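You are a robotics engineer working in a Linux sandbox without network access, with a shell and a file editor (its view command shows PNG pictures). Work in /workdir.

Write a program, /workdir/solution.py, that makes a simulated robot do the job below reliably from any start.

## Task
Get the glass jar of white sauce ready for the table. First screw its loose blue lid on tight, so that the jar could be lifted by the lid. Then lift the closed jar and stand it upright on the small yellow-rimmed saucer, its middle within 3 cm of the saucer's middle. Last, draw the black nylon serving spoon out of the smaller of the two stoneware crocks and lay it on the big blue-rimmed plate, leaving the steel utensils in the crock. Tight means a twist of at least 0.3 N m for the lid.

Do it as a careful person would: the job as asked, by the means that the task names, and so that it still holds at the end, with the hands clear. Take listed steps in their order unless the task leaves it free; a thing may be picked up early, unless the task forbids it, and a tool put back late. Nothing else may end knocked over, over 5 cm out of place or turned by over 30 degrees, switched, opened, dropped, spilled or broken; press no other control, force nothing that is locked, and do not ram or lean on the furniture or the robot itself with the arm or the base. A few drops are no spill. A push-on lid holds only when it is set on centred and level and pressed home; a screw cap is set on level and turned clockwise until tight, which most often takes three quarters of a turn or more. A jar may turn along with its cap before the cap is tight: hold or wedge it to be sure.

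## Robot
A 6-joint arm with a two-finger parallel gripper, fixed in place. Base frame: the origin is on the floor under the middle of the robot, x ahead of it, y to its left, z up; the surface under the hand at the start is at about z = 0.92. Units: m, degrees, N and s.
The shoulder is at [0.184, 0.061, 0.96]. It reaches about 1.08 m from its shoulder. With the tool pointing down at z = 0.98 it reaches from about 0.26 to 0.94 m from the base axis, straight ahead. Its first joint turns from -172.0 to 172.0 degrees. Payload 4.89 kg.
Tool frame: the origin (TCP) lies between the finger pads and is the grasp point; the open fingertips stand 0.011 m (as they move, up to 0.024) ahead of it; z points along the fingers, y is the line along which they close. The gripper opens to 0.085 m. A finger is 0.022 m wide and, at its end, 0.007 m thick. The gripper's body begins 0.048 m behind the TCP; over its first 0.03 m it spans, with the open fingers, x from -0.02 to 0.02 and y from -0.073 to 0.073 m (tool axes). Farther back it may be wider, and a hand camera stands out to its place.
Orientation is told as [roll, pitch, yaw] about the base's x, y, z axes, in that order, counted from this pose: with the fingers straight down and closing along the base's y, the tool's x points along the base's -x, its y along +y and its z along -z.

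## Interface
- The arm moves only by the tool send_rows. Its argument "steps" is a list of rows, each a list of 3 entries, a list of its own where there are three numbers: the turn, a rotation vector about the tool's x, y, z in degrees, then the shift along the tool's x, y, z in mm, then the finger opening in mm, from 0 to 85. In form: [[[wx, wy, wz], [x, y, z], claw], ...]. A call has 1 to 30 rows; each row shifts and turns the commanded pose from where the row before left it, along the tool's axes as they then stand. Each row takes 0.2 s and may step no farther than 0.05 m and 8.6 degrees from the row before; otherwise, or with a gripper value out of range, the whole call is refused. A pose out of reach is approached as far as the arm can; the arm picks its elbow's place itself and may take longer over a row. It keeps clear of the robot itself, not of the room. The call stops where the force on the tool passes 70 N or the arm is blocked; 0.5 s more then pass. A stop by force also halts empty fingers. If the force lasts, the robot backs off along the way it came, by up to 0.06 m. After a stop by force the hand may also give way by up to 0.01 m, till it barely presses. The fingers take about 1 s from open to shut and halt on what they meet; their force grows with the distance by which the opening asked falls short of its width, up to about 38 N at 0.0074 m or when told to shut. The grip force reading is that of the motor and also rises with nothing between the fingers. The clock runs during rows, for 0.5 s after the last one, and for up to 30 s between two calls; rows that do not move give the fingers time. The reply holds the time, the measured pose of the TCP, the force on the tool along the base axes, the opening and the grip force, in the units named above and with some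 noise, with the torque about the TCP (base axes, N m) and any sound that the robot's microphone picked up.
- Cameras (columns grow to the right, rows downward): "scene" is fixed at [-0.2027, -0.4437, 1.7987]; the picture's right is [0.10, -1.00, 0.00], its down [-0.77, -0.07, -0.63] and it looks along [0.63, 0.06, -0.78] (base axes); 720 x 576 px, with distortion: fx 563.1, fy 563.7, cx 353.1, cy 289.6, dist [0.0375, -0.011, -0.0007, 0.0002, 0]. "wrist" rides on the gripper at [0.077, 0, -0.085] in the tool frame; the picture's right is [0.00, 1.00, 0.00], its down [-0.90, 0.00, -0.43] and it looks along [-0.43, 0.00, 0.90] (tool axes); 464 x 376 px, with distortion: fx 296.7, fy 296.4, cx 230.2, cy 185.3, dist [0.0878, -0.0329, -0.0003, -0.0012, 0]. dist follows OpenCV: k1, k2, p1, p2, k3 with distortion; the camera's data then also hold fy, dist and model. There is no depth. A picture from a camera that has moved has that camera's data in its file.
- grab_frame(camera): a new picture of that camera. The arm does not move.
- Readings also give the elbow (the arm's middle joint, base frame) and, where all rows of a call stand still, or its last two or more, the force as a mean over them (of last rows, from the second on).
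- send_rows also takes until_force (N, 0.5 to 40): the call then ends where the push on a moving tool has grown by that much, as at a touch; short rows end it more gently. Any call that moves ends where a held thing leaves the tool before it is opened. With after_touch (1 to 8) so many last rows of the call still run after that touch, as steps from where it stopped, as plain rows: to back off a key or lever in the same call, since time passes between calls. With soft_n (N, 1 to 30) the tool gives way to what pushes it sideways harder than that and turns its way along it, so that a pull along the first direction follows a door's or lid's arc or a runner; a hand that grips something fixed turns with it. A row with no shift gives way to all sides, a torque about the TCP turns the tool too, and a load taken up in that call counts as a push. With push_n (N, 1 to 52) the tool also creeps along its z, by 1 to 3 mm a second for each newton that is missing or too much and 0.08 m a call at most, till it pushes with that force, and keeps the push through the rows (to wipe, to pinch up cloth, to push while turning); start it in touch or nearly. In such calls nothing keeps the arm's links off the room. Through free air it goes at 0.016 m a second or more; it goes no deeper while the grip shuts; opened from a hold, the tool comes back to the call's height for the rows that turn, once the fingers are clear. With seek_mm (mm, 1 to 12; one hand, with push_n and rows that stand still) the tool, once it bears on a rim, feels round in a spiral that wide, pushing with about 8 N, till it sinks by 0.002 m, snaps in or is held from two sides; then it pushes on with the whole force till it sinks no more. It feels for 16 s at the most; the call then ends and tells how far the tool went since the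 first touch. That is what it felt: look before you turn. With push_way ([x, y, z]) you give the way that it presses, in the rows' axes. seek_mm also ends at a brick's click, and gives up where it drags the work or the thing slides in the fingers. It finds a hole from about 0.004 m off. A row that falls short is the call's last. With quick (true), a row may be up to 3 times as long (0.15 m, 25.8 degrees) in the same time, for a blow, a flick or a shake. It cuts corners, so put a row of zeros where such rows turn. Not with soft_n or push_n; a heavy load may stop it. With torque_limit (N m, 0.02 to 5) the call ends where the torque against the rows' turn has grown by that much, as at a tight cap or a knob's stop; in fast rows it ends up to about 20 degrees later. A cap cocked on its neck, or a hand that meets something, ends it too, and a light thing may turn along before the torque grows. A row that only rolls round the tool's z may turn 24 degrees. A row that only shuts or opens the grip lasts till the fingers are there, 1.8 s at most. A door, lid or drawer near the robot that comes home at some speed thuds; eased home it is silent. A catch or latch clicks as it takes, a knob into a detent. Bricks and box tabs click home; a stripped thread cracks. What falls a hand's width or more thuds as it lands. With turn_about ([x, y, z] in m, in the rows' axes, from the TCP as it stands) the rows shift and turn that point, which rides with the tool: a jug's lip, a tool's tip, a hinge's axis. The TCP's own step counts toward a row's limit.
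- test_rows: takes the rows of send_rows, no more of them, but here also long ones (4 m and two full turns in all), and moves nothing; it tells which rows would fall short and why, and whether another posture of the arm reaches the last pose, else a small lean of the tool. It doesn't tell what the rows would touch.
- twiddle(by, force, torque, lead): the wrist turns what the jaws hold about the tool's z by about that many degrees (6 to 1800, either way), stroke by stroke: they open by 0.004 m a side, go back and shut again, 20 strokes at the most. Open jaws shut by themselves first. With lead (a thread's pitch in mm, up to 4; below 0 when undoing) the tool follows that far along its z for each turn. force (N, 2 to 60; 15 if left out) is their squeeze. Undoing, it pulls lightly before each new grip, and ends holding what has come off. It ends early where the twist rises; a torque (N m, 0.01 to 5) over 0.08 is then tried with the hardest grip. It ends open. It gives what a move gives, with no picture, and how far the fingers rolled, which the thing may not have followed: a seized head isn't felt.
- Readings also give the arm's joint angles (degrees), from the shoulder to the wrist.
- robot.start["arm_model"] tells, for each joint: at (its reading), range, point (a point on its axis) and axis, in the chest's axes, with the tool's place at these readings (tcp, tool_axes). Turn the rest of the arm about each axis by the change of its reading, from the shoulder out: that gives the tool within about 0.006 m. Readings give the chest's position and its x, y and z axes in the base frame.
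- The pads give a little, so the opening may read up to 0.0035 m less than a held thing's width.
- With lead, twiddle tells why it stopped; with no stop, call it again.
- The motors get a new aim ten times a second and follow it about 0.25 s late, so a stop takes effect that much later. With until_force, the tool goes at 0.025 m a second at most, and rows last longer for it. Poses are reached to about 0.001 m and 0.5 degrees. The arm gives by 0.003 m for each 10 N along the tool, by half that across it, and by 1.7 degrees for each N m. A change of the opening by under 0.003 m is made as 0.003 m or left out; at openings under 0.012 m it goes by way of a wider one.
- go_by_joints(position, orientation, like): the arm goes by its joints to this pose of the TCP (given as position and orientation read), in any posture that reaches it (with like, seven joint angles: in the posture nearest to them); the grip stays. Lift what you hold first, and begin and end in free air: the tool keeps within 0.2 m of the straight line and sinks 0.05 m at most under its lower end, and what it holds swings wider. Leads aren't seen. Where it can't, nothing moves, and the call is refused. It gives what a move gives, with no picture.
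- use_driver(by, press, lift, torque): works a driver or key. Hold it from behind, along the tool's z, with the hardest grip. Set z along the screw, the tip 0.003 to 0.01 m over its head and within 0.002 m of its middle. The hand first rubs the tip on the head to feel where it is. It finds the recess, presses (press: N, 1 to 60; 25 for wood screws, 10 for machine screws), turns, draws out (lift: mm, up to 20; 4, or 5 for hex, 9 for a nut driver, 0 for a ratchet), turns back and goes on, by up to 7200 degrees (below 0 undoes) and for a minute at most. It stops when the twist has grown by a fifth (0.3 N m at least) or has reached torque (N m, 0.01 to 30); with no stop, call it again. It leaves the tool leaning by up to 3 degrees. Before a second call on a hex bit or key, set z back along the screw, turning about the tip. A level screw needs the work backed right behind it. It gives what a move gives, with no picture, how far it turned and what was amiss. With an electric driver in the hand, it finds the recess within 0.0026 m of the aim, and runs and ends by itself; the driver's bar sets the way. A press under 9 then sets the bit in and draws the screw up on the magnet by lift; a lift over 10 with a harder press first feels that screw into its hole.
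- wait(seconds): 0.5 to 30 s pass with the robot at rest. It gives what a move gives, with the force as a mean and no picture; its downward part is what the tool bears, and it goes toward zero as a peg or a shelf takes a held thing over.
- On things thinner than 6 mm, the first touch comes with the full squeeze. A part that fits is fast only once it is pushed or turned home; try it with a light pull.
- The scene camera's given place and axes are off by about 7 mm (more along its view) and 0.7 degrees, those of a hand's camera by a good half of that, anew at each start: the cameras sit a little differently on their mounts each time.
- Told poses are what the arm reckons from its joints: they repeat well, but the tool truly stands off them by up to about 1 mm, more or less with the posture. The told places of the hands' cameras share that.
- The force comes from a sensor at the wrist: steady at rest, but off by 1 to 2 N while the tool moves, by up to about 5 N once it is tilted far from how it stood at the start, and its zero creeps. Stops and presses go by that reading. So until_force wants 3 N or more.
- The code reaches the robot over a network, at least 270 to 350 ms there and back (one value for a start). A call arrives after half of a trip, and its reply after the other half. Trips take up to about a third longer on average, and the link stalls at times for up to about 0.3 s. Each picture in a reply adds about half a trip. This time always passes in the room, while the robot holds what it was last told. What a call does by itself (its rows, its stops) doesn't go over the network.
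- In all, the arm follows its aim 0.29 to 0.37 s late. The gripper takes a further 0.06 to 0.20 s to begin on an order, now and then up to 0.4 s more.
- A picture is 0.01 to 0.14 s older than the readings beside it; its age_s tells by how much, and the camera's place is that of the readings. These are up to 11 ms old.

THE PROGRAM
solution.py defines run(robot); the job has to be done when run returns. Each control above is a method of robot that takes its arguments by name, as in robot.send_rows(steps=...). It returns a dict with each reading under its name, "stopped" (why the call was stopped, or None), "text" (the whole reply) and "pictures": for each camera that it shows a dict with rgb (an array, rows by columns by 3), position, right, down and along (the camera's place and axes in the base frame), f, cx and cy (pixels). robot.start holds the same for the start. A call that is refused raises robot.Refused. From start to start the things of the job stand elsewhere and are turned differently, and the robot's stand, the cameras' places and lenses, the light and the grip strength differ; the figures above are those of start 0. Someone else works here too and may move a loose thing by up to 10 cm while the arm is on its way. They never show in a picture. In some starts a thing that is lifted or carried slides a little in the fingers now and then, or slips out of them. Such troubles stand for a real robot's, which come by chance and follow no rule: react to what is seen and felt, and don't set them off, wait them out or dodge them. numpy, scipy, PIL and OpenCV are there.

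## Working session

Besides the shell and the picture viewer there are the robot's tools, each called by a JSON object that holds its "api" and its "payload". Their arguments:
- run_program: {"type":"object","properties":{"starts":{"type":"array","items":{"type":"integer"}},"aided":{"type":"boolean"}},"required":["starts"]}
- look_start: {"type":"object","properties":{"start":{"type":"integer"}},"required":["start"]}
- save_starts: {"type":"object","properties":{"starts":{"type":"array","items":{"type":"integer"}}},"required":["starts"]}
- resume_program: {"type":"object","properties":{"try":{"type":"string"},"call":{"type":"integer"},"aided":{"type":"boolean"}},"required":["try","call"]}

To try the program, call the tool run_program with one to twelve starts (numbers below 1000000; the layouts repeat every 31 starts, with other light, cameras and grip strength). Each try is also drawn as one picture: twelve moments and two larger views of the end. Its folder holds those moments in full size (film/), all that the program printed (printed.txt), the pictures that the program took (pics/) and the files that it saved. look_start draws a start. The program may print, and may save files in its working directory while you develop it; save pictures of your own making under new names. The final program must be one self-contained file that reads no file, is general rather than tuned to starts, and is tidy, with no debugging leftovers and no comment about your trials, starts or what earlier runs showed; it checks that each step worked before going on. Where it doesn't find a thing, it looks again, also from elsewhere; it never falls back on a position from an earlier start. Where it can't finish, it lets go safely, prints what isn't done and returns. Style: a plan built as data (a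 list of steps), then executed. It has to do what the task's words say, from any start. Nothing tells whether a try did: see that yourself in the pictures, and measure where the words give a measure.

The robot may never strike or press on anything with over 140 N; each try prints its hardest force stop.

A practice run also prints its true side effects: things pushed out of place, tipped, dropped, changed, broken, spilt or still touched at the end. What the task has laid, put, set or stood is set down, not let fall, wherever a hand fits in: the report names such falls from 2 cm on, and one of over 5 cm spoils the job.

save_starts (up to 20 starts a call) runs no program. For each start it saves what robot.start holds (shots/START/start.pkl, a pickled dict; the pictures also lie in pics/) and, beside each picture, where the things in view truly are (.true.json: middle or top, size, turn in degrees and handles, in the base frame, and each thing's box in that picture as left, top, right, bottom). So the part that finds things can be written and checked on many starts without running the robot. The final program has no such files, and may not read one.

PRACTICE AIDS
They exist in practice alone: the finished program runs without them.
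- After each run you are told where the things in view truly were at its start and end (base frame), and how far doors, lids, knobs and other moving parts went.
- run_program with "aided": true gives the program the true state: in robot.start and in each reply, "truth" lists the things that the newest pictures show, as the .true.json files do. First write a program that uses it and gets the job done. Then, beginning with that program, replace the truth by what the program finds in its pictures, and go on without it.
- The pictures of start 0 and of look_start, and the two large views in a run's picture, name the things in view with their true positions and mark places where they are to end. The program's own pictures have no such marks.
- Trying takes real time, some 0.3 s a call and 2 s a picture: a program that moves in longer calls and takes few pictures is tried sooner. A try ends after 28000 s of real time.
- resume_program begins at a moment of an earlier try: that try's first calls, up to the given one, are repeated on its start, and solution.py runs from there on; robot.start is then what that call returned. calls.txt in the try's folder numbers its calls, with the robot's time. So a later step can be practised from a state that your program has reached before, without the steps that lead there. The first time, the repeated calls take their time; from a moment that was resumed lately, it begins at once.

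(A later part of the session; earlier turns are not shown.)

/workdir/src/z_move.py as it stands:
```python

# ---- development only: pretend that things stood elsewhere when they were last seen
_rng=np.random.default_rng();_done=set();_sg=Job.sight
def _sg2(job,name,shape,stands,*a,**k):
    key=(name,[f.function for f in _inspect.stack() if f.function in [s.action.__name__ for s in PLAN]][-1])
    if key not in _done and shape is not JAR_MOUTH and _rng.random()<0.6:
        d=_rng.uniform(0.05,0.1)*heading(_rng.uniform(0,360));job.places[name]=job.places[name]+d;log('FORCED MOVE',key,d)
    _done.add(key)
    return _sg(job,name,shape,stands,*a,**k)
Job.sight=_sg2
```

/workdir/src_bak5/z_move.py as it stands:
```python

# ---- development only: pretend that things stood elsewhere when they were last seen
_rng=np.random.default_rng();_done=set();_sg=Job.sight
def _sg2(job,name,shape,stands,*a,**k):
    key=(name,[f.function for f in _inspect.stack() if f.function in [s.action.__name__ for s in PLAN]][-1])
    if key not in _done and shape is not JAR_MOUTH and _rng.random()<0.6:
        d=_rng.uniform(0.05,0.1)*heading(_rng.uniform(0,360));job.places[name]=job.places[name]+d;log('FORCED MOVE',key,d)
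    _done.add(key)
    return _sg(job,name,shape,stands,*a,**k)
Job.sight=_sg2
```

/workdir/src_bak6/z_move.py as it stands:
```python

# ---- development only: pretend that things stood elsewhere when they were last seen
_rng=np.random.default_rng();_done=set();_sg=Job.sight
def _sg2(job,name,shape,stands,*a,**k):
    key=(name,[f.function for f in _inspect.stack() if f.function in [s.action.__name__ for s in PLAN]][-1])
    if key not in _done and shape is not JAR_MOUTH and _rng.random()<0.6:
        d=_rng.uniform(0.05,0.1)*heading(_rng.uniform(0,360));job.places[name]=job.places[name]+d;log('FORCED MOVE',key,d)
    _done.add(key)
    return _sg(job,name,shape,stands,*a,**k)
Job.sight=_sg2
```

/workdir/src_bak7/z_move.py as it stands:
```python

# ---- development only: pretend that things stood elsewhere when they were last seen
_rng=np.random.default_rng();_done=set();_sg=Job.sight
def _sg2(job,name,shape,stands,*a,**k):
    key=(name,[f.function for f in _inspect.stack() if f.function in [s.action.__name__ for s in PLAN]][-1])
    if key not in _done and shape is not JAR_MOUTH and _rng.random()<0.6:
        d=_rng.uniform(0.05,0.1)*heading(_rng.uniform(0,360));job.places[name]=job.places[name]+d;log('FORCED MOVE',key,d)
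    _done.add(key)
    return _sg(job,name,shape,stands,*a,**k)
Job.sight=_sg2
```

```bash
cd /workdir && ls && cat mk.sh && wc -l src/*.py && cat ed.py
```

```text
aided.py
data.py
ed.py
final_v1.py
final_v2.py
final_v3.py
final_v4.py
final_v5.py
geo.py
layouts.pkl
lg.sh
lib0.py
lying.pkl
mk.sh
mkres.py
mlook.py
mont.py
mounts.pkl
off.py
pics
ref.pkl
rep.py
runs
shots
slips.py
solution.py
sp.sh
sq.sh
src
src_bak1
src_bak2
src_bak3
src_bak4
src_bak5
src_bak6
src_bak7
start0
t1.py
t10.py
t11.py
t12.py
t13.py
t14.py
t15.py
t16.py
t17.py
t18.py
t19.py
t2.py
t20.py
t21.py
t22.py
t23.py
t24.py
t25.py
t26.py
t27.py
t3.py
t30.py
t31.py
t32.py
t33.py
t34.py
t4.py
t40.py
t41.py
t42.py
t43.py
t44.py
t45.py
t46.py
t47.py
t48.py
t49.py
t5.py
t50.py
t51.py
t52.py
t6.py
t60.py
t61.py
t62.py
t63.py
t64.py
t7.py
t8.py
t9.py
tab.py
v
vis.py
#!/bin/bash
# usage: mk.sh stub|debug|final
cd /workdir
case $1 in
 drop) cat src/a_head.py src/b_vision.py src/c_job.py src/z_debug.py src/z_eyes.py src/z_drop.py > solution.py;;
 askew) cat src/a_head.py src/b_vision.py src/c_job.py src/z_debug.py src/z_eyes.py src/z_askew.py > solution.py;;
 move) cat src/a_head.py src/b_vision.py src/c_job.py src/z_debug.py src/z_eyes.py src/z_move.py > solution.py;;
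 jar) cat src/a_head.py src/b_vision.py src/c_job.py src/z_debug.py src/z_eyes.py src/z_jar.py > solution.py;;
 res) cat src/a_head.py src/b_vision.py src/c_job.py src/z_debug.py src/z_eyes.py src/z_res.py > solution.py;;
 debug) cat src/a_head.py src/b_vision.py src/c_job.py src/z_debug.py src/z_eyes.py > solution.py;;
 final) cat src/a_head.py src/b_vision.py src/c_job.py > solution.py;;
esac
python3 -c "import solution"
  360 src/a_head.py
   53 src/b_stub.py
  407 src/b_vision.py
  808 src/c_job.py
   12 src/z_askew.py
   46 src/z_debug.py
   13 src/z_draw.py
   17 src/z_drop.py
   57 src/z_eyes.py
   11 src/z_jar.py
   10 src/z_move.py
    8 src/z_res.py
 1802 total
def sub(f,a,b):
    s=open(f).read();assert s.count(a)==1,(f,a,s.count(a));open(f,'w').write(s.replace(a,b))
def between(f,a,b,new):
    s=open(f).read();i=s.index(a);j=s.index(b,i);open(f,'w').write(s[:i]+new+s[j:])
V,J,H='src/b_vision.py','src/c_job.py','src/a_head.py'
```

```bash
cd /workdir && sed -n 1,520p src/c_job.py
```

```text
# ---------------------------------------------------------------- moving about the room

SPARE = 0.03                            # a way that keeps this clear of everything is good enough
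SLIGHT_RISK = 0.3                       # a less handy way has to be safer by this much
SLOW = dict(step=0.02, swing=5.0)       # the pace with a thing in the hand
NO_LOAD = np.zeros((0, 4))
YAWS = sorted(range(-160, 181, 20), key=abs)

# Sweeps of the counter: how far out, how sure a find has to be, and each picture's bearing and lean.
SWEEPS = [(0.62, 0.6, [(28, -7), (0, -7), (-28, -7), (-12, -28), (12, -28)]),
          (0.62, 0.55, [(56, -7), (14, 10), (-14, 10), (-56, -7)]),
          (0.75, 0.38, [(offset, -7) for offset in (-70, -42, -14, 14, 42, 70)])]


class Job:
    """What the steps share: the arm, the camera, where things were last seen and what is held."""

    def __init__(self, robot):
        self.arm = Arm(robot)
        self.camera = Camera(robot, self.arm)
        self.foot = self.arm.linkage.foot
        scene = robot.start["pictures"]["scene"]
        watched = scene["position"] + scene["along"] * (COUNTER_Z - scene["position"][2]) / scene["along"][2]
        self.work_bearing = bearing(watched - self.foot)
        self.places, self.lost, self.crock_views = {}, set(), []
        self.held, self.load, self.taken_at = None, NO_LOAD, None
        self.spoon = None               # the spoon's pose in the tool frame, once it has been taken
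        self.leeway = 0.0               # how much of the room that the utensils may take up is counted as free

    def side(self):
        """The bearing on which the hand's camera stands now."""
        return bearing(self.arm.aim.R[:, 0])

    def sides(self, near=None):
        """Bearings for the hand's camera, the handiest first."""
        first = self.side() if near is None else bearing(self.foot - near)
        return [first + offset for offset in YAWS]

    def wall(self):
        """A place on the wall behind the crocks, and the way out from it."""
        crock = self.places["crock"]
        out = unit(np.cross(UP, self.places["big crock"] - crock))
        out *= np.sign(out @ (self.foot - crock))
        return crock - WALL_GAP * out, out

    def nook(self):
        return (self.places["crock"] + self.places["big crock"]) / 2

    def room_gap(self, balls, ignore):
        """How near the balls come to the things in the room."""
        p, least = balls[:, :3], np.full(len(balls), np.inf)
        for name, place in self.places.items():
            for part, radius, bottom, top in BULK.get(name, ()):
                if part not in ignore:
                    aside = np.hypot(*(p - place)[:, :2].T) - radius + self.leeway * (part == "utensils")
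                    over = np.maximum(p[:, 2] - COUNTER_Z - top, COUNTER_Z + bottom - p[:, 2])
                    outside = np.hypot(np.maximum(aside, 0), np.maximum(over, 0))
                    least = np.minimum(least, outside + np.minimum(np.maximum(aside, over), 0))
        if "crock" in self.places and "big crock" in self.places:
            place, out = self.wall()
            before = (p - place) @ out
            least = np.minimum(least, np.minimum(before, np.maximum(before - MUGS_DEPTH, MUGS_Z - p[:, 2])))
        return np.min(least - balls[:, 3])

    def free_round(self, place):
        """How far the counter is bare round a place on it."""
        wall, out = self.wall()
        return min(self.room_gap(np.array([[*at(place, COUNTER_Z + 0.005), 0]]), ()),
                   COUNTER_DEPTH - (place - wall) @ out)

    def room(self, pose, joints, ignore):
        """The least gap that arm, hand and load keep at a pose; a joint near its end counts as a small gap."""
        links, wrist = self.arm.linkage.balls(joints)
        carried = placed(self.load, pose)
        hand = placed(hand_balls(self.arm.opening / 1000), pose)
        to_links = cdist(carried[:, :3], links[:, :3]) - carried[:, 3:] - links[:, 3]
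        aloft = np.vstack([hand[6:], wrist] + [carried] * ("landing" not in ignore))
        to_counter = np.min(aloft[:, 2] - aloft[:, 3]) - COUNTER_Z
        return min(self.room_gap(np.vstack([hand, wrist, links, carried]), ignore), to_links.min(initial=np.inf),
                   3 * to_counter, SPARE * self.arm.linkage.play(joints) / 12)

    def risk(self, poses, joints, ignore, limit, least_room=0.0):
        """How much the poses eat into the spare room (counted up to the limit), and the joints at the last."""
        total = 0.0
        for pose in poses:
            joints = self.arm.linkage.inverse(pose, joints)
            room = -np.inf if joints is None else self.room(pose, joints, ignore)
            total += max(0.0, 1 - room / SPARE) ** 2
            if room < least_room or total >= limit:
                return np.inf, None
        return total, joints

    def routes(self, start, goal):
        """Ways to the goal: over the jar, high over the crocks, low under the robot's head, or direct.

        Where there is no room to turn the long spoon on the way, it goes over the goal first and turns there.
        """
        slow = SLOW if self.held else {}
        vias = [(raised(start, z), raised(goal, z)) for z in (TRAVEL_Z, TRAVEL_Z + 0.04, HIGH_Z)]
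        vias += [(at_height(start, TRAVEL_Z), at_height(goal, TRAVEL_Z)), (start, goal)]
        for first, second in vias[-1:] if self.held == "jar" else vias:
            for long_way in (False, True):
                yield (line(start, first, **slow) + line(first, second, long_way=long_way, around=self.foot, **slow)
                       + line(second, goal, **slow))
        if self.held == "spoon":
            for first, second in vias[:3]:
                yield polyline([start, first, Pose(second.p, first.R), second, goal], **slow)

    def ways(self, goal):
        """The routes from here, then those that first get out from under the robot's head or the utensils."""
        start = self.arm.aim
        yield from self.routes(start, goal)
        if not self.held:
            clear = shifted(start, 0.08 * heading(bearing(start.p - self.foot)))
            yield line(start, clear) + line(clear, goal, around=self.foot)
        elif self.held == "spoon":
            out, along = self.wall()[1], heading(bearing(start.R @ self.spoon.R[:, 0]))
            for clear in (shifted(start, 0.15 * way) for way in (np.sign(along @ out) * along, out)):
                for route in self.routes(clear, goal):
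                    yield line(start, clear, **SLOW) + route

    def approach(self, options, ignore=(), ignore_there=()):
        """Go to the first pose of the safest option (each a list of poses to come); gives its number."""
        arm, best, choice = self.arm, np.inf, None
        least_room = min(0.0, self.room(arm.aim, arm.joints, ignore) - 0.004)
        for number, poses in enumerate(options):
            work = polyline(poses)
            for route in self.ways(poses[0]):
                on_way, joints = self.risk(route, arm.joints, ignore, best, least_room)
                if joints is None:
                    continue
                there, joints = self.risk(work, joints, ignore + ignore_there, best)
                if joints is None:
                    break
                if on_way + there < best and arm.can_follow(route + work):
                    best, choice = on_way + there - SLIGHT_RISK, (number, route)
                if best <= there:
                    break
            if best <= 0:
                break
        if choice is None:
            raise NoWay("there is no clear way for the arm")
        arm.follow(choice[1])
        return choice[0]

    def rise(self):
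        """Straight up to the travelling height, or as far as the arm reaches."""
        arm = self.arm
        for _ in range(2):
            way = line(arm.aim, raised(arm.aim, TRAVEL_Z), step=0.015)
            joints = [arm.linkage.inverse(pose, arm.joints) for pose in way]
            if not arm.send([pose for pose, q in zip(way, joints) if q is not None and arm.linkage.play(q) > 6]):
                break

    def grip(self, name, widths, load):
        """Shut the fingers and check that they have met a thing of the right width."""
        self.arm.fingers(SHUT)
        if not widths[0] < self.arm.width < widths[1]:
            raise Setback(f"the fingers did not get hold of the {name}")
        self.held, self.load, self.taken_at = name, load, self.arm.pose

    def release(self, *openings):
        for opening in openings or (OPEN,):
            self.arm.fingers(opening)
        self.held, self.load = None, NO_LOAD

    # ------------------------------------------------------------ looking for things

    def survey(self, shapes, crocks_too=False):
        """Sweep the counter with the hand's camera, ever wider, until all these things are found."""
        views, missing = [], dict(shapes)
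        for reach, needed, stands in SWEEPS:
            for offset, lean in stands:
                spot = self.foot + reach * heading(self.work_bearing + offset)
                with suppress(Setback):
                    self.approach([[camera_over(spot + 0.33 * heading(side), COUNTER_Z + 0.47, side, lean)]
                                   for side in self.sides(spot)[:9]])
                    views.append(self.camera.look(self.load))
            if crocks_too and not self.note_crocks(views):
                continue
            crocks_too, crocks = False, [self.places["crock"], self.places["big crock"]]
            for name, shape in list(missing.items()):
                place = find_thing(shape, views, self.foot, self.wall(), crocks, needed)
                if place is not None:
                    self.places[name] = place
                    del missing[name]
            if not missing:
                return
        raise Setback("could not find the " + ("crocks" if crocks_too else ", the ".join(missing)))

    def note_crocks(self, views):
        found = find_crocks(views, self.foot)
        if found:
            self.places.update(found)
            self.crock_views = views
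        return bool(found)

    def where(self, name, shape):
        if name in self.lost:
            self.survey({name: shape})
            self.lost.remove(name)
        return self.places[name]

    def sight(self, name, shape, stands, within=0.008, **planning):
        """Find a thing afresh from a stand over it; follow it, or look round, if it has been moved.

        `stands` gives the options for looking at a place. The result is the last picture.
        """
        offsets = [0.09 * heading(self.side() + angle) for angle in (180, 0, 90, 270)]
        place = self.where(name, shape)
        for _ in range(8):
            self.approach(stands(place), **planning)
            view = self.camera.look(self.load)
            found = locate(shape, [view], self.places[name])
            if found is not None:
                self.places[name] = found
                if gap(found, place) < within:
                    return view
                place = found
            elif offsets:
                place = self.places[name] + offsets.pop(0)
            else:
                break
        self.lost.add(name)
        raise Setback(f"the {name} is not where it was")

    def sight_from_above(self, name, shape, within):
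        def stands(place):
            return [[camera_over(place + short * heading(side), COUNTER_Z + 0.34, side, lean)]
                    for short, lean in ((0, 10), (0.12, -10), (0.22, -20)) for side in self.sides()]

        return self.sight(name, shape, stands, within)

    def confirm(self, name, shape):
        """A last look before the hand closes in: the thing has to be where it was. Gives picture and place."""
        view = self.camera.look(self.load)
        found = locate(shape, [view], self.places[name])
        if found is None or gap(found, self.places[name]) > 0.009:
            raise Setback(f"the {name} has been moved")
        return view, found


# ---------------------------------------------------------------- the steps

LID_WIDTHS, HANDLE_WIDTHS = (0.054, 0.066), (0.0012, 0.02)
LID_LOAD = np.array([[0, 0, 0.01, 0.033]])
JAR_LOAD = beads(-0.01 * UP, -0.115 * UP, 5, 0.042)
SPOON_LOAD = np.vstack([beads([-0.02, 0, 0], [0.02, 0, 0], 2, 0.027),
                        beads([-0.05, 0, 0], [BOWL_HALF[0] - SPOON_LENGTH, 0, 0], 12, 0.012)])
# The lid has about a millimetre of play on the neck: where it meets the rim, it is tried along a spiral.
SEEKING = [0.00075 * np.sqrt(k) * heading(137.5 * k) for k in range(18)]
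NUDGE, STROKES = 15, (13, 8, 4)         # the lid is turned by nudges, so many in one go as there is room for
MOST_TURNING = 580
JAR_LIFT = 0.038


def look_around(job):
    arm = job.arm
    job.release()
    if arm.linkage.inverse(arm.pose, arm.joints) is None or not 0 < arm.joints[3] < 180:
        way = job.work_bearing
        arm.change_posture(Pose(at(job.foot + 0.46 * heading(way), COUNTER_Z + 0.35), down(way + 180)),
                           [way - 17] + WORK_POSTURE[1:])
    job.survey({"plate": PLATE, "saucer": SAUCER, "jar": JAR, "lid": LID}, crocks_too=True)


def calibrate_camera(job):
    """Look at the lid from all round, which shows how the camera sits on the hand."""
    views = [job.sight_from_above("lid", LID, within=0.03)]
    lid = job.places["lid"]
    for offset, z, lean, roll in ((110, 0.36, 22, 14), (-110, 0.31, 14, -14)):
        job.approach([[camera_over(lid, COUNTER_Z + z, side + offset, lean, roll)] for side in job.sides(lid)])
        views.append(job.camera.look())
    job.approach([[Pose(at(lid, COUNTER_Z + 0.05), down(side))] for side in job.sides(lid)])
    views.append(job.camera.look())
    job.places["lid"] = job.camera.calibrate(views, lid)
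    job.note_crocks(job.crock_views)


def dishes_under_lid(job):
    return tuple(name for name in ("plate", "saucer")
                 if gap(job.places["lid"], job.places[name]) < BULK[name][0][1] + LID_RADIUS - 0.005)


def take_lid(job, leans=(0,)):
    """Take the lid from above, with the fingertips just clear of what it lies on."""
    arm, grasp_z = job.arm, COUNTER_Z + fingertips(2 * LID_RADIUS) + 0.002
    dishes = dishes_under_lid(job)

    def stands(place):
        return [[Pose(at(place, z), down(side, lean)) for z in (COUNTER_Z + 0.06, grasp_z)]
                for lean in leans for side in job.sides(place)]

    arm.fingers(76)
    job.sight("lid", LID, stands, within=0.01, ignore=dishes)
    arm.go(Pose(at(job.places["lid"], COUNTER_Z + 0.05), arm.aim.R))
    if arm.feel((grasp_z - arm.aim.p[2]) * UP, force=5):
        if arm.pose.p[2] > grasp_z + (0.025 if dishes else 0.004):
            raise Setback("the fingers came down on something")
        arm.go(shifted(arm.pose, 0.005 * UP))
    job.grip("lid", LID_WIDTHS, LID_LOAD)


def barest_spot(job):
    """Where the counter is barest, among the things of the job and well out from the wall."""
    wall, out = job.wall()
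    spots = grid(np.mean([job.places[name] for name in ("plate", "saucer", "jar")], 0), 0.22, 0.02)
    return max(spots[(spots - wall) @ out > 0.33], key=job.free_round)


def set_lid_aside(job):
    arm, spot = job.arm, barest_spot(job)
    job.approach([[Pose(at(spot, COUNTER_Z + 0.06), turn(UP, yaw) @ arm.aim.R)] for yaw in YAWS])
    arm.feel(-0.05 * UP, force=4)
    job.release(76)
    job.places["lid"] = spot
    job.rise()


def move_lid_into_open(job):
    arm, stand = job.arm, job.arm.aim
    take_lid(job, leans=(0, -15, -30, -45))
    arm.go(at_height(arm.aim, COUNTER_Z + 0.065), step=0.015)
    with suppress(NoWay):
        job.approach([[stand]], ignore=dishes_under_lid(job))
    set_lid_aside(job)


def lid_lies_open(job):
    """Touch the middle of the lid with the shut fingers: they go deeper if its hollow side is up."""
    arm, lid, top = job.arm, job.places["lid"], COUNTER_Z + LID_HEIGHT + fingertips(0)
    arm.fingers(4)
    job.approach([[Pose(at(lid, z), down(side)) for z in (top + 0.015, top - 0.007)] for side in job.sides(lid)])
    met = arm.feel(-0.022 * UP, force=3, step=0.002)
    arm.go(at_height(arm.aim, top + 0.02))
    job.release()
    if not met:
        job.confirm("lid", LID)
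    return not met


def turn_lid_over(job):
    """Tip the lid onto its edge, then drag that edge over the counter so that it swivels on in the fingers."""
    arm, hold = job.arm, np.array([0.007, 0, 0.014])

    def tipping(side, last_lean):
        way = [(0, 0.009, -40), (0, 0.05, -40), (0.02, 0.05, last_lean), (0.02, 0.03, last_lean),
               (0.005, 0.025, last_lean), (-0.02, 0.02, last_lean)]
        return [Pose(at(job.places["lid"] + ahead * heading(side), COUNTER_Z + z) - down(side, lean) @ hold,
                     down(side, lean)) for ahead, z, lean in way]

    plans = [tipping(side, lean) for lean in (65, 55) for side in job.sides()]
    poses = plans[job.approach([[shifted(plan[0], 0.05 * UP)] + plan for plan in plans])]
    job.confirm("lid", LID)
    arm.go(poses[0], step=0.008)
    job.grip("lid", LID_WIDTHS, LID_LOAD)
    arm.follow(polyline(poses, step=0.006, swing=6))
    job.release(72)
    job.rise()


def have_lid_top_up(job):
    """A lid that has fallen may lie on a dish, in a tight corner, or on its top."""
    for _ in range(6):
        job.sight_from_above("lid", LID, within=0.03)
        with suppress(NoWay):
            if not dishes_under_lid(job):
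                if not lid_lies_open(job):
                    return
                if job.free_round(job.places["lid"]) > LID_RADIUS + 0.05:
                    turn_lid_over(job)
                    continue
        move_lid_into_open(job)
    raise Setback("the lid does not lie top up on the counter")


def pick_up_lid(job):
    try:
        take_lid(job)
    except NoWay:
        move_lid_into_open(job)
        raise
    job.rise()


def set_lid_on_jar(job):
    """First touch the jar's rim off centre: the lid is seated once it goes well deeper than that."""
    arm, rim_z = job.arm, COUNTER_Z + LID_PERCHED_HEIGHT

    def stands(place):
        return [[camera_over(place + short * heading(side), COUNTER_Z + 0.33, side, lean),
                 Pose(at(place, rim_z + 0.027), down(side)), Pose(at(place, rim_z - 0.008), down(side))]
                for short, lean in ((0, 10), (0.05, -10)) for side in job.sides()]

    def held_at(view, depth=None):
        found = lid_in_hand(view, depth)
        if found is None:
            raise Setback("the lid does not show between the fingers", resume=have_lid_top_up)
        if found[2] < -0.008:
            raise Setback("the lid has slid far up the fingers", resume=have_lid_top_up)
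        return found

    def over_jar(height):
        R = down(job.side())
        return Pose(at(job.places["jar"] - R @ hold, rim_z + height), R)

    def touch(height, aside):
        arm.follow(polyline([arm.aim, raised(arm.aim, rim_z + height), shifted(over_jar(height), aside)], step=0.01))
        if not arm.feel((hold[2] - 0.015 - height) * UP, force=4, step=0.002):
            raise Setback("the lid did not meet the jar")
        return arm.pose.p[2] - rim_z

    job.sight("jar", JAR, stands, within=0.02, ignore=("jar",))
    hold = held_at(job.sight("jar", JAR_MOUTH, stands, within=0.004, ignore=("jar",)))
    arm.go(over_jar(0.034), step=0.02)
    job.confirm("jar", JAR)
    met = touch(0.022, 0.005 * arm.aim.R[:, 1])
    # The touch tells how deep the lid is held, unless it is held so high that a fingertip met the rim.
    by_fingertip = met < fingertips(2 * LID_RADIUS) - LID_HEIGHT + 0.0015
    hold = held_at(job.camera.look(), depth=None if by_fingertip else met)
    if not any(touch(met + 0.004, aside) < min(met, hold[2]) - 0.005 for aside in SEEKING):
        raise Setback("the lid does not go over the jar's neck", resume=have_lid_top_up)
    if gap(held_at(job.camera.look(), depth=hold[2]), hold) > 0.0028:
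        raise Setback("the lid has slid in the fingers")
    job.release()
    job.places["lid"] = job.places["jar"]
    job.rise()


def sight_loose_lid(job):
    """Look for the lid on the jar, if need be all over the counter; failing that, for the jar without it."""
    for _ in range(2):
        with suppress(Setback):
            return job.sight_from_above("jar", LID_ON_JAR, within=0.006)
    job.sight_from_above("jar", JAR, within=0.02)
    raise Setback("the lid is not on the jar", resume=have_lid_top_up)


def reach_round_lid(job, options):
    """Bring the open hand over the lid on the jar, ready for the best of the options; gives its poses."""
    jar, above = job.places["jar"], COUNTER_Z + LID_RESTING_HEIGHT + 0.03
    poses = options[job.approach([[at_height(plan[0], above)] + plan for plan in options], ignore=("jar", "saucer"))]
    seen = job.confirm("jar", LID_ON_JAR)[1]
    if gap(seen, jar) > 0.0025:
        job.places["jar"] = seen
        job.arm.go(shifted(job.arm.aim, seen - jar))
    return poses


def lift_by_lid(job, grasp_z):
    """Grip the lid on the jar and lift it; the weight tells whether the jar has come along."""
    arm = job.arm
    empty = arm.burden()
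    if arm.feel((grasp_z - arm.aim.p[2]) * UP, force=6):
        raise Setback("the fingers came down on the lid")
    job.grip("jar", LID_WIDTHS, placed(JAR_LOAD, Pose(np.zeros(3), arm.aim.R.T)))
    arm.go(shifted(arm.aim, JAR_LIFT * UP), step=0.008)
    if arm.burden() - empty < 3:
        job.held, job.load = "lid", LID_LOAD
    return job.held == "jar"


def take_lid_off(job):
    sight_loose_lid(job)
    grasp = at(job.places["jar"], COUNTER_Z + LID_RESTING_HEIGHT + 0.007)
    reach_round_lid(job, [[Pose(grasp, down(side))] for side in job.sides(grasp)])
    if lift_by_lid(job, grasp[2]):
        raise Setback("the lid is stuck askew on the jar")
    set_lid_aside(job)


def screw_lid_tight(job):
    """Bear on the lid with the palm, which pins the jar to the counter, and turn until it is tight."""
    arm, turned = job.arm, 0
    palm_z = COUNTER_Z + CLOSED_JAR_HEIGHT - PALM

    def strokes(jar):
        plans = [[Pose(at(jar, palm_z), down(side - nudge * NUDGE)) for nudge in range(nudges + 1)]
                 for nudges in STROKES for side in job.sides(jar)]
        return [plan + [raised(plan[-1], TRAVEL_Z)] for plan in plans]

    while turned < MOST_TURNING:
        sight_loose_lid(job)
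        nudges = len(reach_round_lid(job, strokes(job.places["jar"]))) - 2
        if not arm.feel((palm_z - 0.008 - arm.aim.p[2]) * UP, force=5) or arm.pose.p[2] > palm_z + 0.02:
            raise Setback("the palm did not come to lie on the lid")
        rest, twists = arm.twist, [0.0]
        askew = arm.pose.p[2] > palm_z + 0.006 or arm.press(PALM_PUSH)
        while not askew and len(twists) <= nudges and min(twists[-2:]) < TIGHT:
            askew = arm.press(PALM_PUSH, NUDGE, rows=3)
            twists.append(arm.twist - rest)
        arm.press(2)
        job.rise()
        if askew:
            take_lid_off(job)
            raise Setback("the lid sat askew", resume=have_lid_top_up)
        if min(twists[-2:]) >= TIGHT:
            return
        turned += nudges * NUDGE
    raise Setback(f"the lid takes no more than {max(twists):.2f} N m")


def over_saucer(job, hand, place, yaw=0):
    """The hand's pose once it has been swung round the robot's foot to that place."""
    sweep = bearing(place - job.foot) - bearing(hand.p - job.foot)
    return Pose(at(place, hand.p[2]), turn(UP, sweep + yaw) @ hand.R)


def lift_jar(job):
    job.sight_from_above("saucer", SAUCER, within=0.03)
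    job.sight_from_above("jar", LID_ON_JAR, within=0.006)
    grasp = at(job.places["jar"], COUNTER_Z + CLOSED_JAR_HEIGHT - 0.004)
    lifts = [Pose(grasp + JAR_LIFT * UP, down(side, lean)) for lean in (0, -15, -30) for side in job.sides(grasp)]
    reach_round_lid(job, [[Pose(grasp, lift.R), lift, over_saucer(job, lift, job.places["saucer"])] for lift in lifts])
    if not lift_by_lid(job, grasp[2]):
        set_lid_aside(job)
        raise Setback("the lid came off the jar", resume=have_lid_top_up)
```

```bash
cd /workdir && sed -n 520,810p src/c_job.py
```

```text
def stand_jar_on_saucer(job):
    arm = job.arm
    job.sight("saucer", SAUCER, lambda place: [[over_saucer(job, arm.aim, place, yaw)] for yaw in YAWS],
              within=0.005, ignore=("jar", "saucer"))
    if not arm.feel(-(JAR_LIFT + 0.005) * UP, force=5, step=0.002):
        raise Setback("the jar did not meet the saucer")
    job.release()
    job.places["jar"] = at(arm.pose.p, 0)
    job.rise()


def check_jar(job):
    view = job.sight_from_above("jar", LID_ON_JAR, within=0.02)
    saucer = locate(SAUCER, [view], job.places["saucer"])
    if saucer is None or gap(saucer, job.places["jar"]) > 0.014:
        raise Setback("the jar is not in the middle of the saucer", resume=lift_jar)
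    job.places["saucer"] = saucer


def spoon_grasp(spoon, roll):
    """The hand's pose on the spoon's neck, leaning back towards the bowl; rolled by 0 or 180, on its flat sides."""
    axis, width, _ = (spoon.R @ turn([1, 0, 0], roll)).T
    R = tool_axes(np.cos(np.radians(35)) * width - np.sin(np.radians(35)) * axis, -axis)
    return Pose(spoon.p - (NECK + 0.01 * abs(heading(roll)[1])) * axis - 0.010 * R[:, 2], R)


def drawing(spoon, hand):
    """Poses that ease the spoon off the crock's rim and draw it up along itself, leaning it towards the hand."""
    axis, off_rim, _ = basis(spoon.R[:, 0], UP).T
    to_rim = (spoon.p[2] - COUNTER_Z - SMALL_CROCK_HEIGHT) / axis[2]
    rim, inside = spoon.p - to_rim * axis, SPOON_LENGTH - BOWL_HALF[0] - to_rim
    pivot = np.cross(hand.R[:, 2], axis)
    return [hand] + [swung(shifted(hand, share * (inside + 0.035) * axis + 0.007 * off_rim), rim, turn(pivot, lean))
                     for share, lean in ((0.08, 0), (0.25, 0), (0.5, 6), (0.75, 14), (1, 22))]


def hold_spoon(job, in_hand):
    job.grip("spoon", HANDLE_WIDTHS, placed(SPOON_LOAD, in_hand))
    job.spoon = in_hand


def look_into_crock(job):
    """Pictures of the small crock's utensils from the open side, and the black spoon among them.

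    A spoon that has slipped on its way out may have fallen back to the floor or be caught in the crock's neck.
    """
    crock, big_crock, out = job.places["crock"], job.places["big crock"], job.wall()[1]
    away, slipped = np.sign(np.cross(out, crock - big_crock)[2]), job.spoon is not None
    target, views = at(crock, COUNTER_Z + 0.265), []
    for angles in ((5, 30, 55), (-20, 70), (18, 42)):
        for angle in angles:
            way = heading(bearing(out) + away * angle)
            with suppress(Setback):
                job.approach([[camera_facing(target + far * way + 0.075 * UP, target)] for far in (0.32, 0.37)])
                views.append(job.camera.look())
        spoon = find_spoon(views, crock, big_crock, ON_FLOOR + CAUGHT * slipped) if len(views) > 1 else None
        if spoon is not None:
            return views, spoon
        if slipped:
            raise Setback("the spoon is no longer in the crock", resume=pick_up_fallen_spoon)
    job.survey({}, crocks_too=True)
    raise Setback("could not see the black spoon in the crock")


def reach_for_spoon(job, spoon):
    """Bring the hand before the spoon, if it can be from the room and along its flat sides; gives the roll.

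    A spoon that has fallen back may lean next to another utensil: the hand then keeps to the way it came before.
    """
    def nearest(rolls, way):
        return sorted(rolls, key=lambda roll: -spoon_grasp(spoon, roll).R[:, 2] @ way)

    if job.spoon is None:
        choices = [nearest(rolls, -job.wall()[1]) for rolls in ((0, 180), range(30, 360, 30))]
    else:
        choices = [[roll] for roll in nearest(range(0, 360, 15), job.taken_at.R[:, 2])[:5]]
    for rolls in choices:
        grasps = [spoon_grasp(spoon, roll) for roll in rolls]
        with suppress(Setback):
            return rolls[job.approach([[backed(grasp, 0.17)] + drawing(spoon, grasp) for grasp in grasps],
                                      ignore_there=("utensils", "crock"))]
    raise Setback("the hand cannot get at the spoon")


def close_in(arm, *poses):
    if arm.send(polyline([arm.aim, *poses], step=0.005, swing=3), until_force=5):
        raise Setback("the fingers met something on the way to the spoon")


def grip_spoon(job):
    arm = job.arm
    views, spoon = look_into_crock(job)
    arm.fingers(40)
    roll = reach_for_spoon(job, spoon)
    close_in(arm, backed(spoon_grasp(spoon, roll), 0.09))
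    views.append(job.camera.look())
    spoon = refit_spoon(views, spoon)[1]
    if spoon_likeness(views[-1:], spoon.p[None], spoon.R[None], band=3.0)[0] < 0.3:
        raise Setback("the spoon does not stand between the fingers")
    grasp = spoon_grasp(spoon, roll)
    close_in(arm, backed(grasp, 0.05), grasp)
    hold_spoon(job, seen_from(grasp, spoon))


def draw_spoon(job):
    arm, hand = job.arm, job.taken_at
    poses = drawing(Pose(hand.p + hand.R @ job.spoon.p, hand.R @ job.spoon.R), hand)
    arm.follow(polyline([arm.aim] + poses[1:], step=0.012))
    arm.go(shifted(arm.aim, 0.15 * job.wall()[1]), step=0.02)
    if arm.width < HANDLE_WIDTHS[0]:
        raise Setback("the spoon is no longer in the fingers")


def look_on_plate(job):
    view = job.sight_from_above("plate", PLATE, within=0.02)
    return find_spoon_on_plate(view, job.places["plate"])


def look_on_counter(job, near, height):
    job.approach([[camera_over(near + short * heading(side), COUNTER_Z + height, side, lean)]
                  for short, lean in ((0.13, 0), (0.25, -10)) for side in job.sides()])
    return find_spoon_on_counter(job.camera.look(), near, job.wall(), job.nook())


def along_spoon(spoon, from_bowl=SPOON_MIDDLE):
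    """The place on the counter under the spoon's handle, so far from the middle of its bowl."""
    return at(spoon.p - from_bowl * spoon.R[:, 0], 0)


def search_counter(job):
    """Look over the counter before the crocks and round the plate, and more closely at each likely spot."""
    crock, plate = job.places["crock"], job.places["plate"]
    before, along = crock + 0.2 * job.wall()[1], 0.2 * unit(job.places["big crock"] - crock)
    finds = [(0.0, None)]
    for near in (before, plate, before - along, before + along, before - 2 * along, plate - along):
        with suppress(Setback):
            finds.append(look_on_counter(job, along_spoon(look_on_counter(job, near, 0.46)[1]), 0.39))
        if finds[-1][0] > LYING_SURE:
            break
    score, spoon = max(finds, key=lambda find: find[0])
    if score < LYING_LIKELY:
        raise Setback("could not find the spoon", resume=grip_spoon)
    return spoon


def edge_grasp(spoon, from_bowl, end, lean):
    """The hand's pose on the handle of a lying spoon, with the fingertips' lower corners just over the counter."""
    R = down(bearing(end * spoon.R[:, 0]), lean)
    tips = at(along_spoon(spoon, from_bowl), COUNTER_Z + 0.001 + FINGER_HALF * abs(heading(lean)[1]))
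    return Pose(tips - fingertips(0) * R[:, 2], R)


def pick_up_fallen_spoon(job):
    """A spoon that has slipped out of the fingers lies flat somewhere: take it from above, by its edges."""
    if job.held:
        return
    job.release()
    arm, spoon = job.arm, look_on_plate(job) or search_counter(job)
    arm.fingers(36)
    grasps = [edge_grasp(spoon, from_bowl, end, lean)
              for lean in (0, 20, -20, 35) for from_bowl in (0.1, 0.07, 0.14, 0.2, 0.26) for end in (1, -1)]
    on_plate = gap(along_spoon(spoon, 0.1), job.places["plate"]) < BULK["plate"][0][1]
    job.approach([[shifted(grasp, 0.05 * UP), grasp] for grasp in grasps], ignore=("plate",) * on_plate)
    if arm.feel(-0.056 * UP, force=4):
        arm.go(shifted(arm.pose, 0.003 * UP))
    hold_spoon(job, seen_from(arm.pose, raised(spoon, arm.pose.p[2] - 0.02)))
    if gap(spoon.p, job.nook()) < NOOK_RADIUS + BOWL_HALF[1]:
        arm.go(shifted(arm.aim, 0.02 * UP - 0.09 * spoon.R[:, 0]), step=0.01)
    arm.go(at_height(arm.aim, job.taken_at.p[2] + 0.06), step=0.015)


def laying(job, plate, R):
    """The hand's pose, with these axes, that has the spoon's neck just past the plate's middle."""
    axis = job.spoon.R[:, 0]
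    neck = at(plate + 0.042 * R @ axis, COUNTER_Z + PLATE_FLOOR + 0.02)
    return Pose(neck - R @ (job.spoon.p - NECK * axis), R)


def lay_spoon_on_plate(job):
    """The spoon is laid aslant, so that it settles as the fingers open and is not left standing on its edge."""
    arm = job.arm
    outward = bearing(job.where("plate", PLATE) - job.foot)
    axes = [basis(heading(outward + offset) + 0.05 * UP, -UP) @ turn([1, 0, 0], roll) @ basis(job.spoon.R[:, 0], UP).T
            for offset in YAWS for roll in (25, -25)]

    def stands(place):
        """From over the plate, wherever along its handle the spoon is held."""
        lays = [laying(job, place, R) for R in axes]
        return [[Pose(at(place + min(1, 0.06 / gap(lay.p, place)) * (lay.p - place), lay.p[2] + 0.12), lay.R),
                 shifted(lay, 0.08 * UP), lay, backed(lay, 0.08)] for lay in lays]

    job.sight("plate", PLATE, stands, within=0.012, ignore_there=("plate", "landing"))
    arm.go(shifted(laying(job, job.places["plate"], arm.aim.R), 0.08 * UP), step=0.01)
    if not arm.feel(-0.09 * UP, force=3):
        raise Setback("the spoon did not meet the plate")
    job.release(14, 22, 32)
    arm.go(backed(arm.aim, 0.06), step=0.006)
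    job.rise()
    job.release()


def check_spoon(job):
    spoon = look_on_plate(job)
    if spoon is None or gap(along_spoon(spoon), job.places["plate"]) > 0.08:
        raise Setback("the spoon does not lie on the plate", resume=pick_up_fallen_spoon)


# ---------------------------------------------------------------- the plan

# A step that needs something in the hand names the step that fetches it.
Step = namedtuple("Step", "task action fetch", defaults=[None])

PLAN = [
    Step("find the things", look_around),
    Step("calibrate the hand's camera", calibrate_camera),
    Step("have the lid lie top up", have_lid_top_up),
    Step("pick up the lid", pick_up_lid, fetch=have_lid_top_up),
    Step("set the lid on the jar", set_lid_on_jar, fetch=have_lid_top_up),
    Step("screw the lid tight", screw_lid_tight),
    Step("lift the jar", lift_jar),
    Step("stand the jar on the saucer", stand_jar_on_saucer, fetch=lift_jar),
    Step("check the jar on the saucer", check_jar),
    Step("take hold of the black spoon", grip_spoon),
    Step("draw the spoon out of the crock", draw_spoon, fetch=grip_spoon),
    Step("have the spoon in the hand", pick_up_fallen_spoon),
    Step("lay the spoon on the plate", lay_spoon_on_plate, fetch=pick_up_fallen_spoon),
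    Step("check the spoon on the plate", check_spoon),
]
TRIES = 4
LEEWAY = 0.02                           # where there is no way, each new try passes this much nearer to the utensils


def put_down(job):
    """Set what is held down where it was taken (the spoon: straight down), and let go."""
    arm = job.arm
    if job.held != "spoon":
        with suppress(Setback):
            job.approach([[shifted(job.taken_at, JAR_LIFT * UP)]], ignore=("jar", "saucer") * (job.held == "jar"))
    with suppress(Setback):
        arm.feel((COUNTER_Z - arm.aim.p[2]) * UP, force=5)
    job.release()


def recover(job, let_go):
    """After a setback: notice an empty hand, let go if need be, and get clear of the work."""
    arm = job.arm
    if job.held:
        arm.fingers(SHUT)
        if arm.width < (HANDLE_WIDTHS if job.held == "spoon" else LID_WIDTHS)[0]:
            job.places[job.held] = at(arm.pose.p, 0)
            job.held, job.load = None, NO_LOAD
        elif let_go or job.held == "jar":
            put_down(job)
    if not job.held:
        upright = arm.aim.R[2, 2] < -0.9
        job.release(OPEN if upright else max(arm.opening, 40))
        if not upright:
            arm.send(line(arm.aim, backed(arm.aim, 0.1), step=0.02))
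    job.rise()


def run(robot):
    job, setbacks, number = Job(robot), Counter(), 0
    actions = [step.action for step in PLAN]
    troubles = (Setback, robot.Refused, ValueError)     # the last: a fit to a picture that breaks down
    while number < len(PLAN):
        step = PLAN[number]
        try:
            step.action(job)
            number, job.leeway = number + 1, 0.0
        except troubles as setback:
            print(f"{step.task}: {setback}")
            setbacks[step] += 1
            job.leeway += LEEWAY * isinstance(setback, NoWay)
            giving_up = setbacks[step] >= TRIES
            number = actions.index(getattr(setback, "resume", None) or step.action)
            fetch = PLAN[number].fetch
            try:
                recover(job, let_go=giving_up or not fetch)
            except troubles as trouble:
                print(f"getting clear: {trouble}")
            if fetch and not job.held:
                number = actions.index(fetch)
            if giving_up:
                print("Not done: " + "; ".join(step.task for step in PLAN[number:]) + ".")
                return
    print("Done: the closed jar stands on the saucer and the black spoon lies on the plate.")
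```

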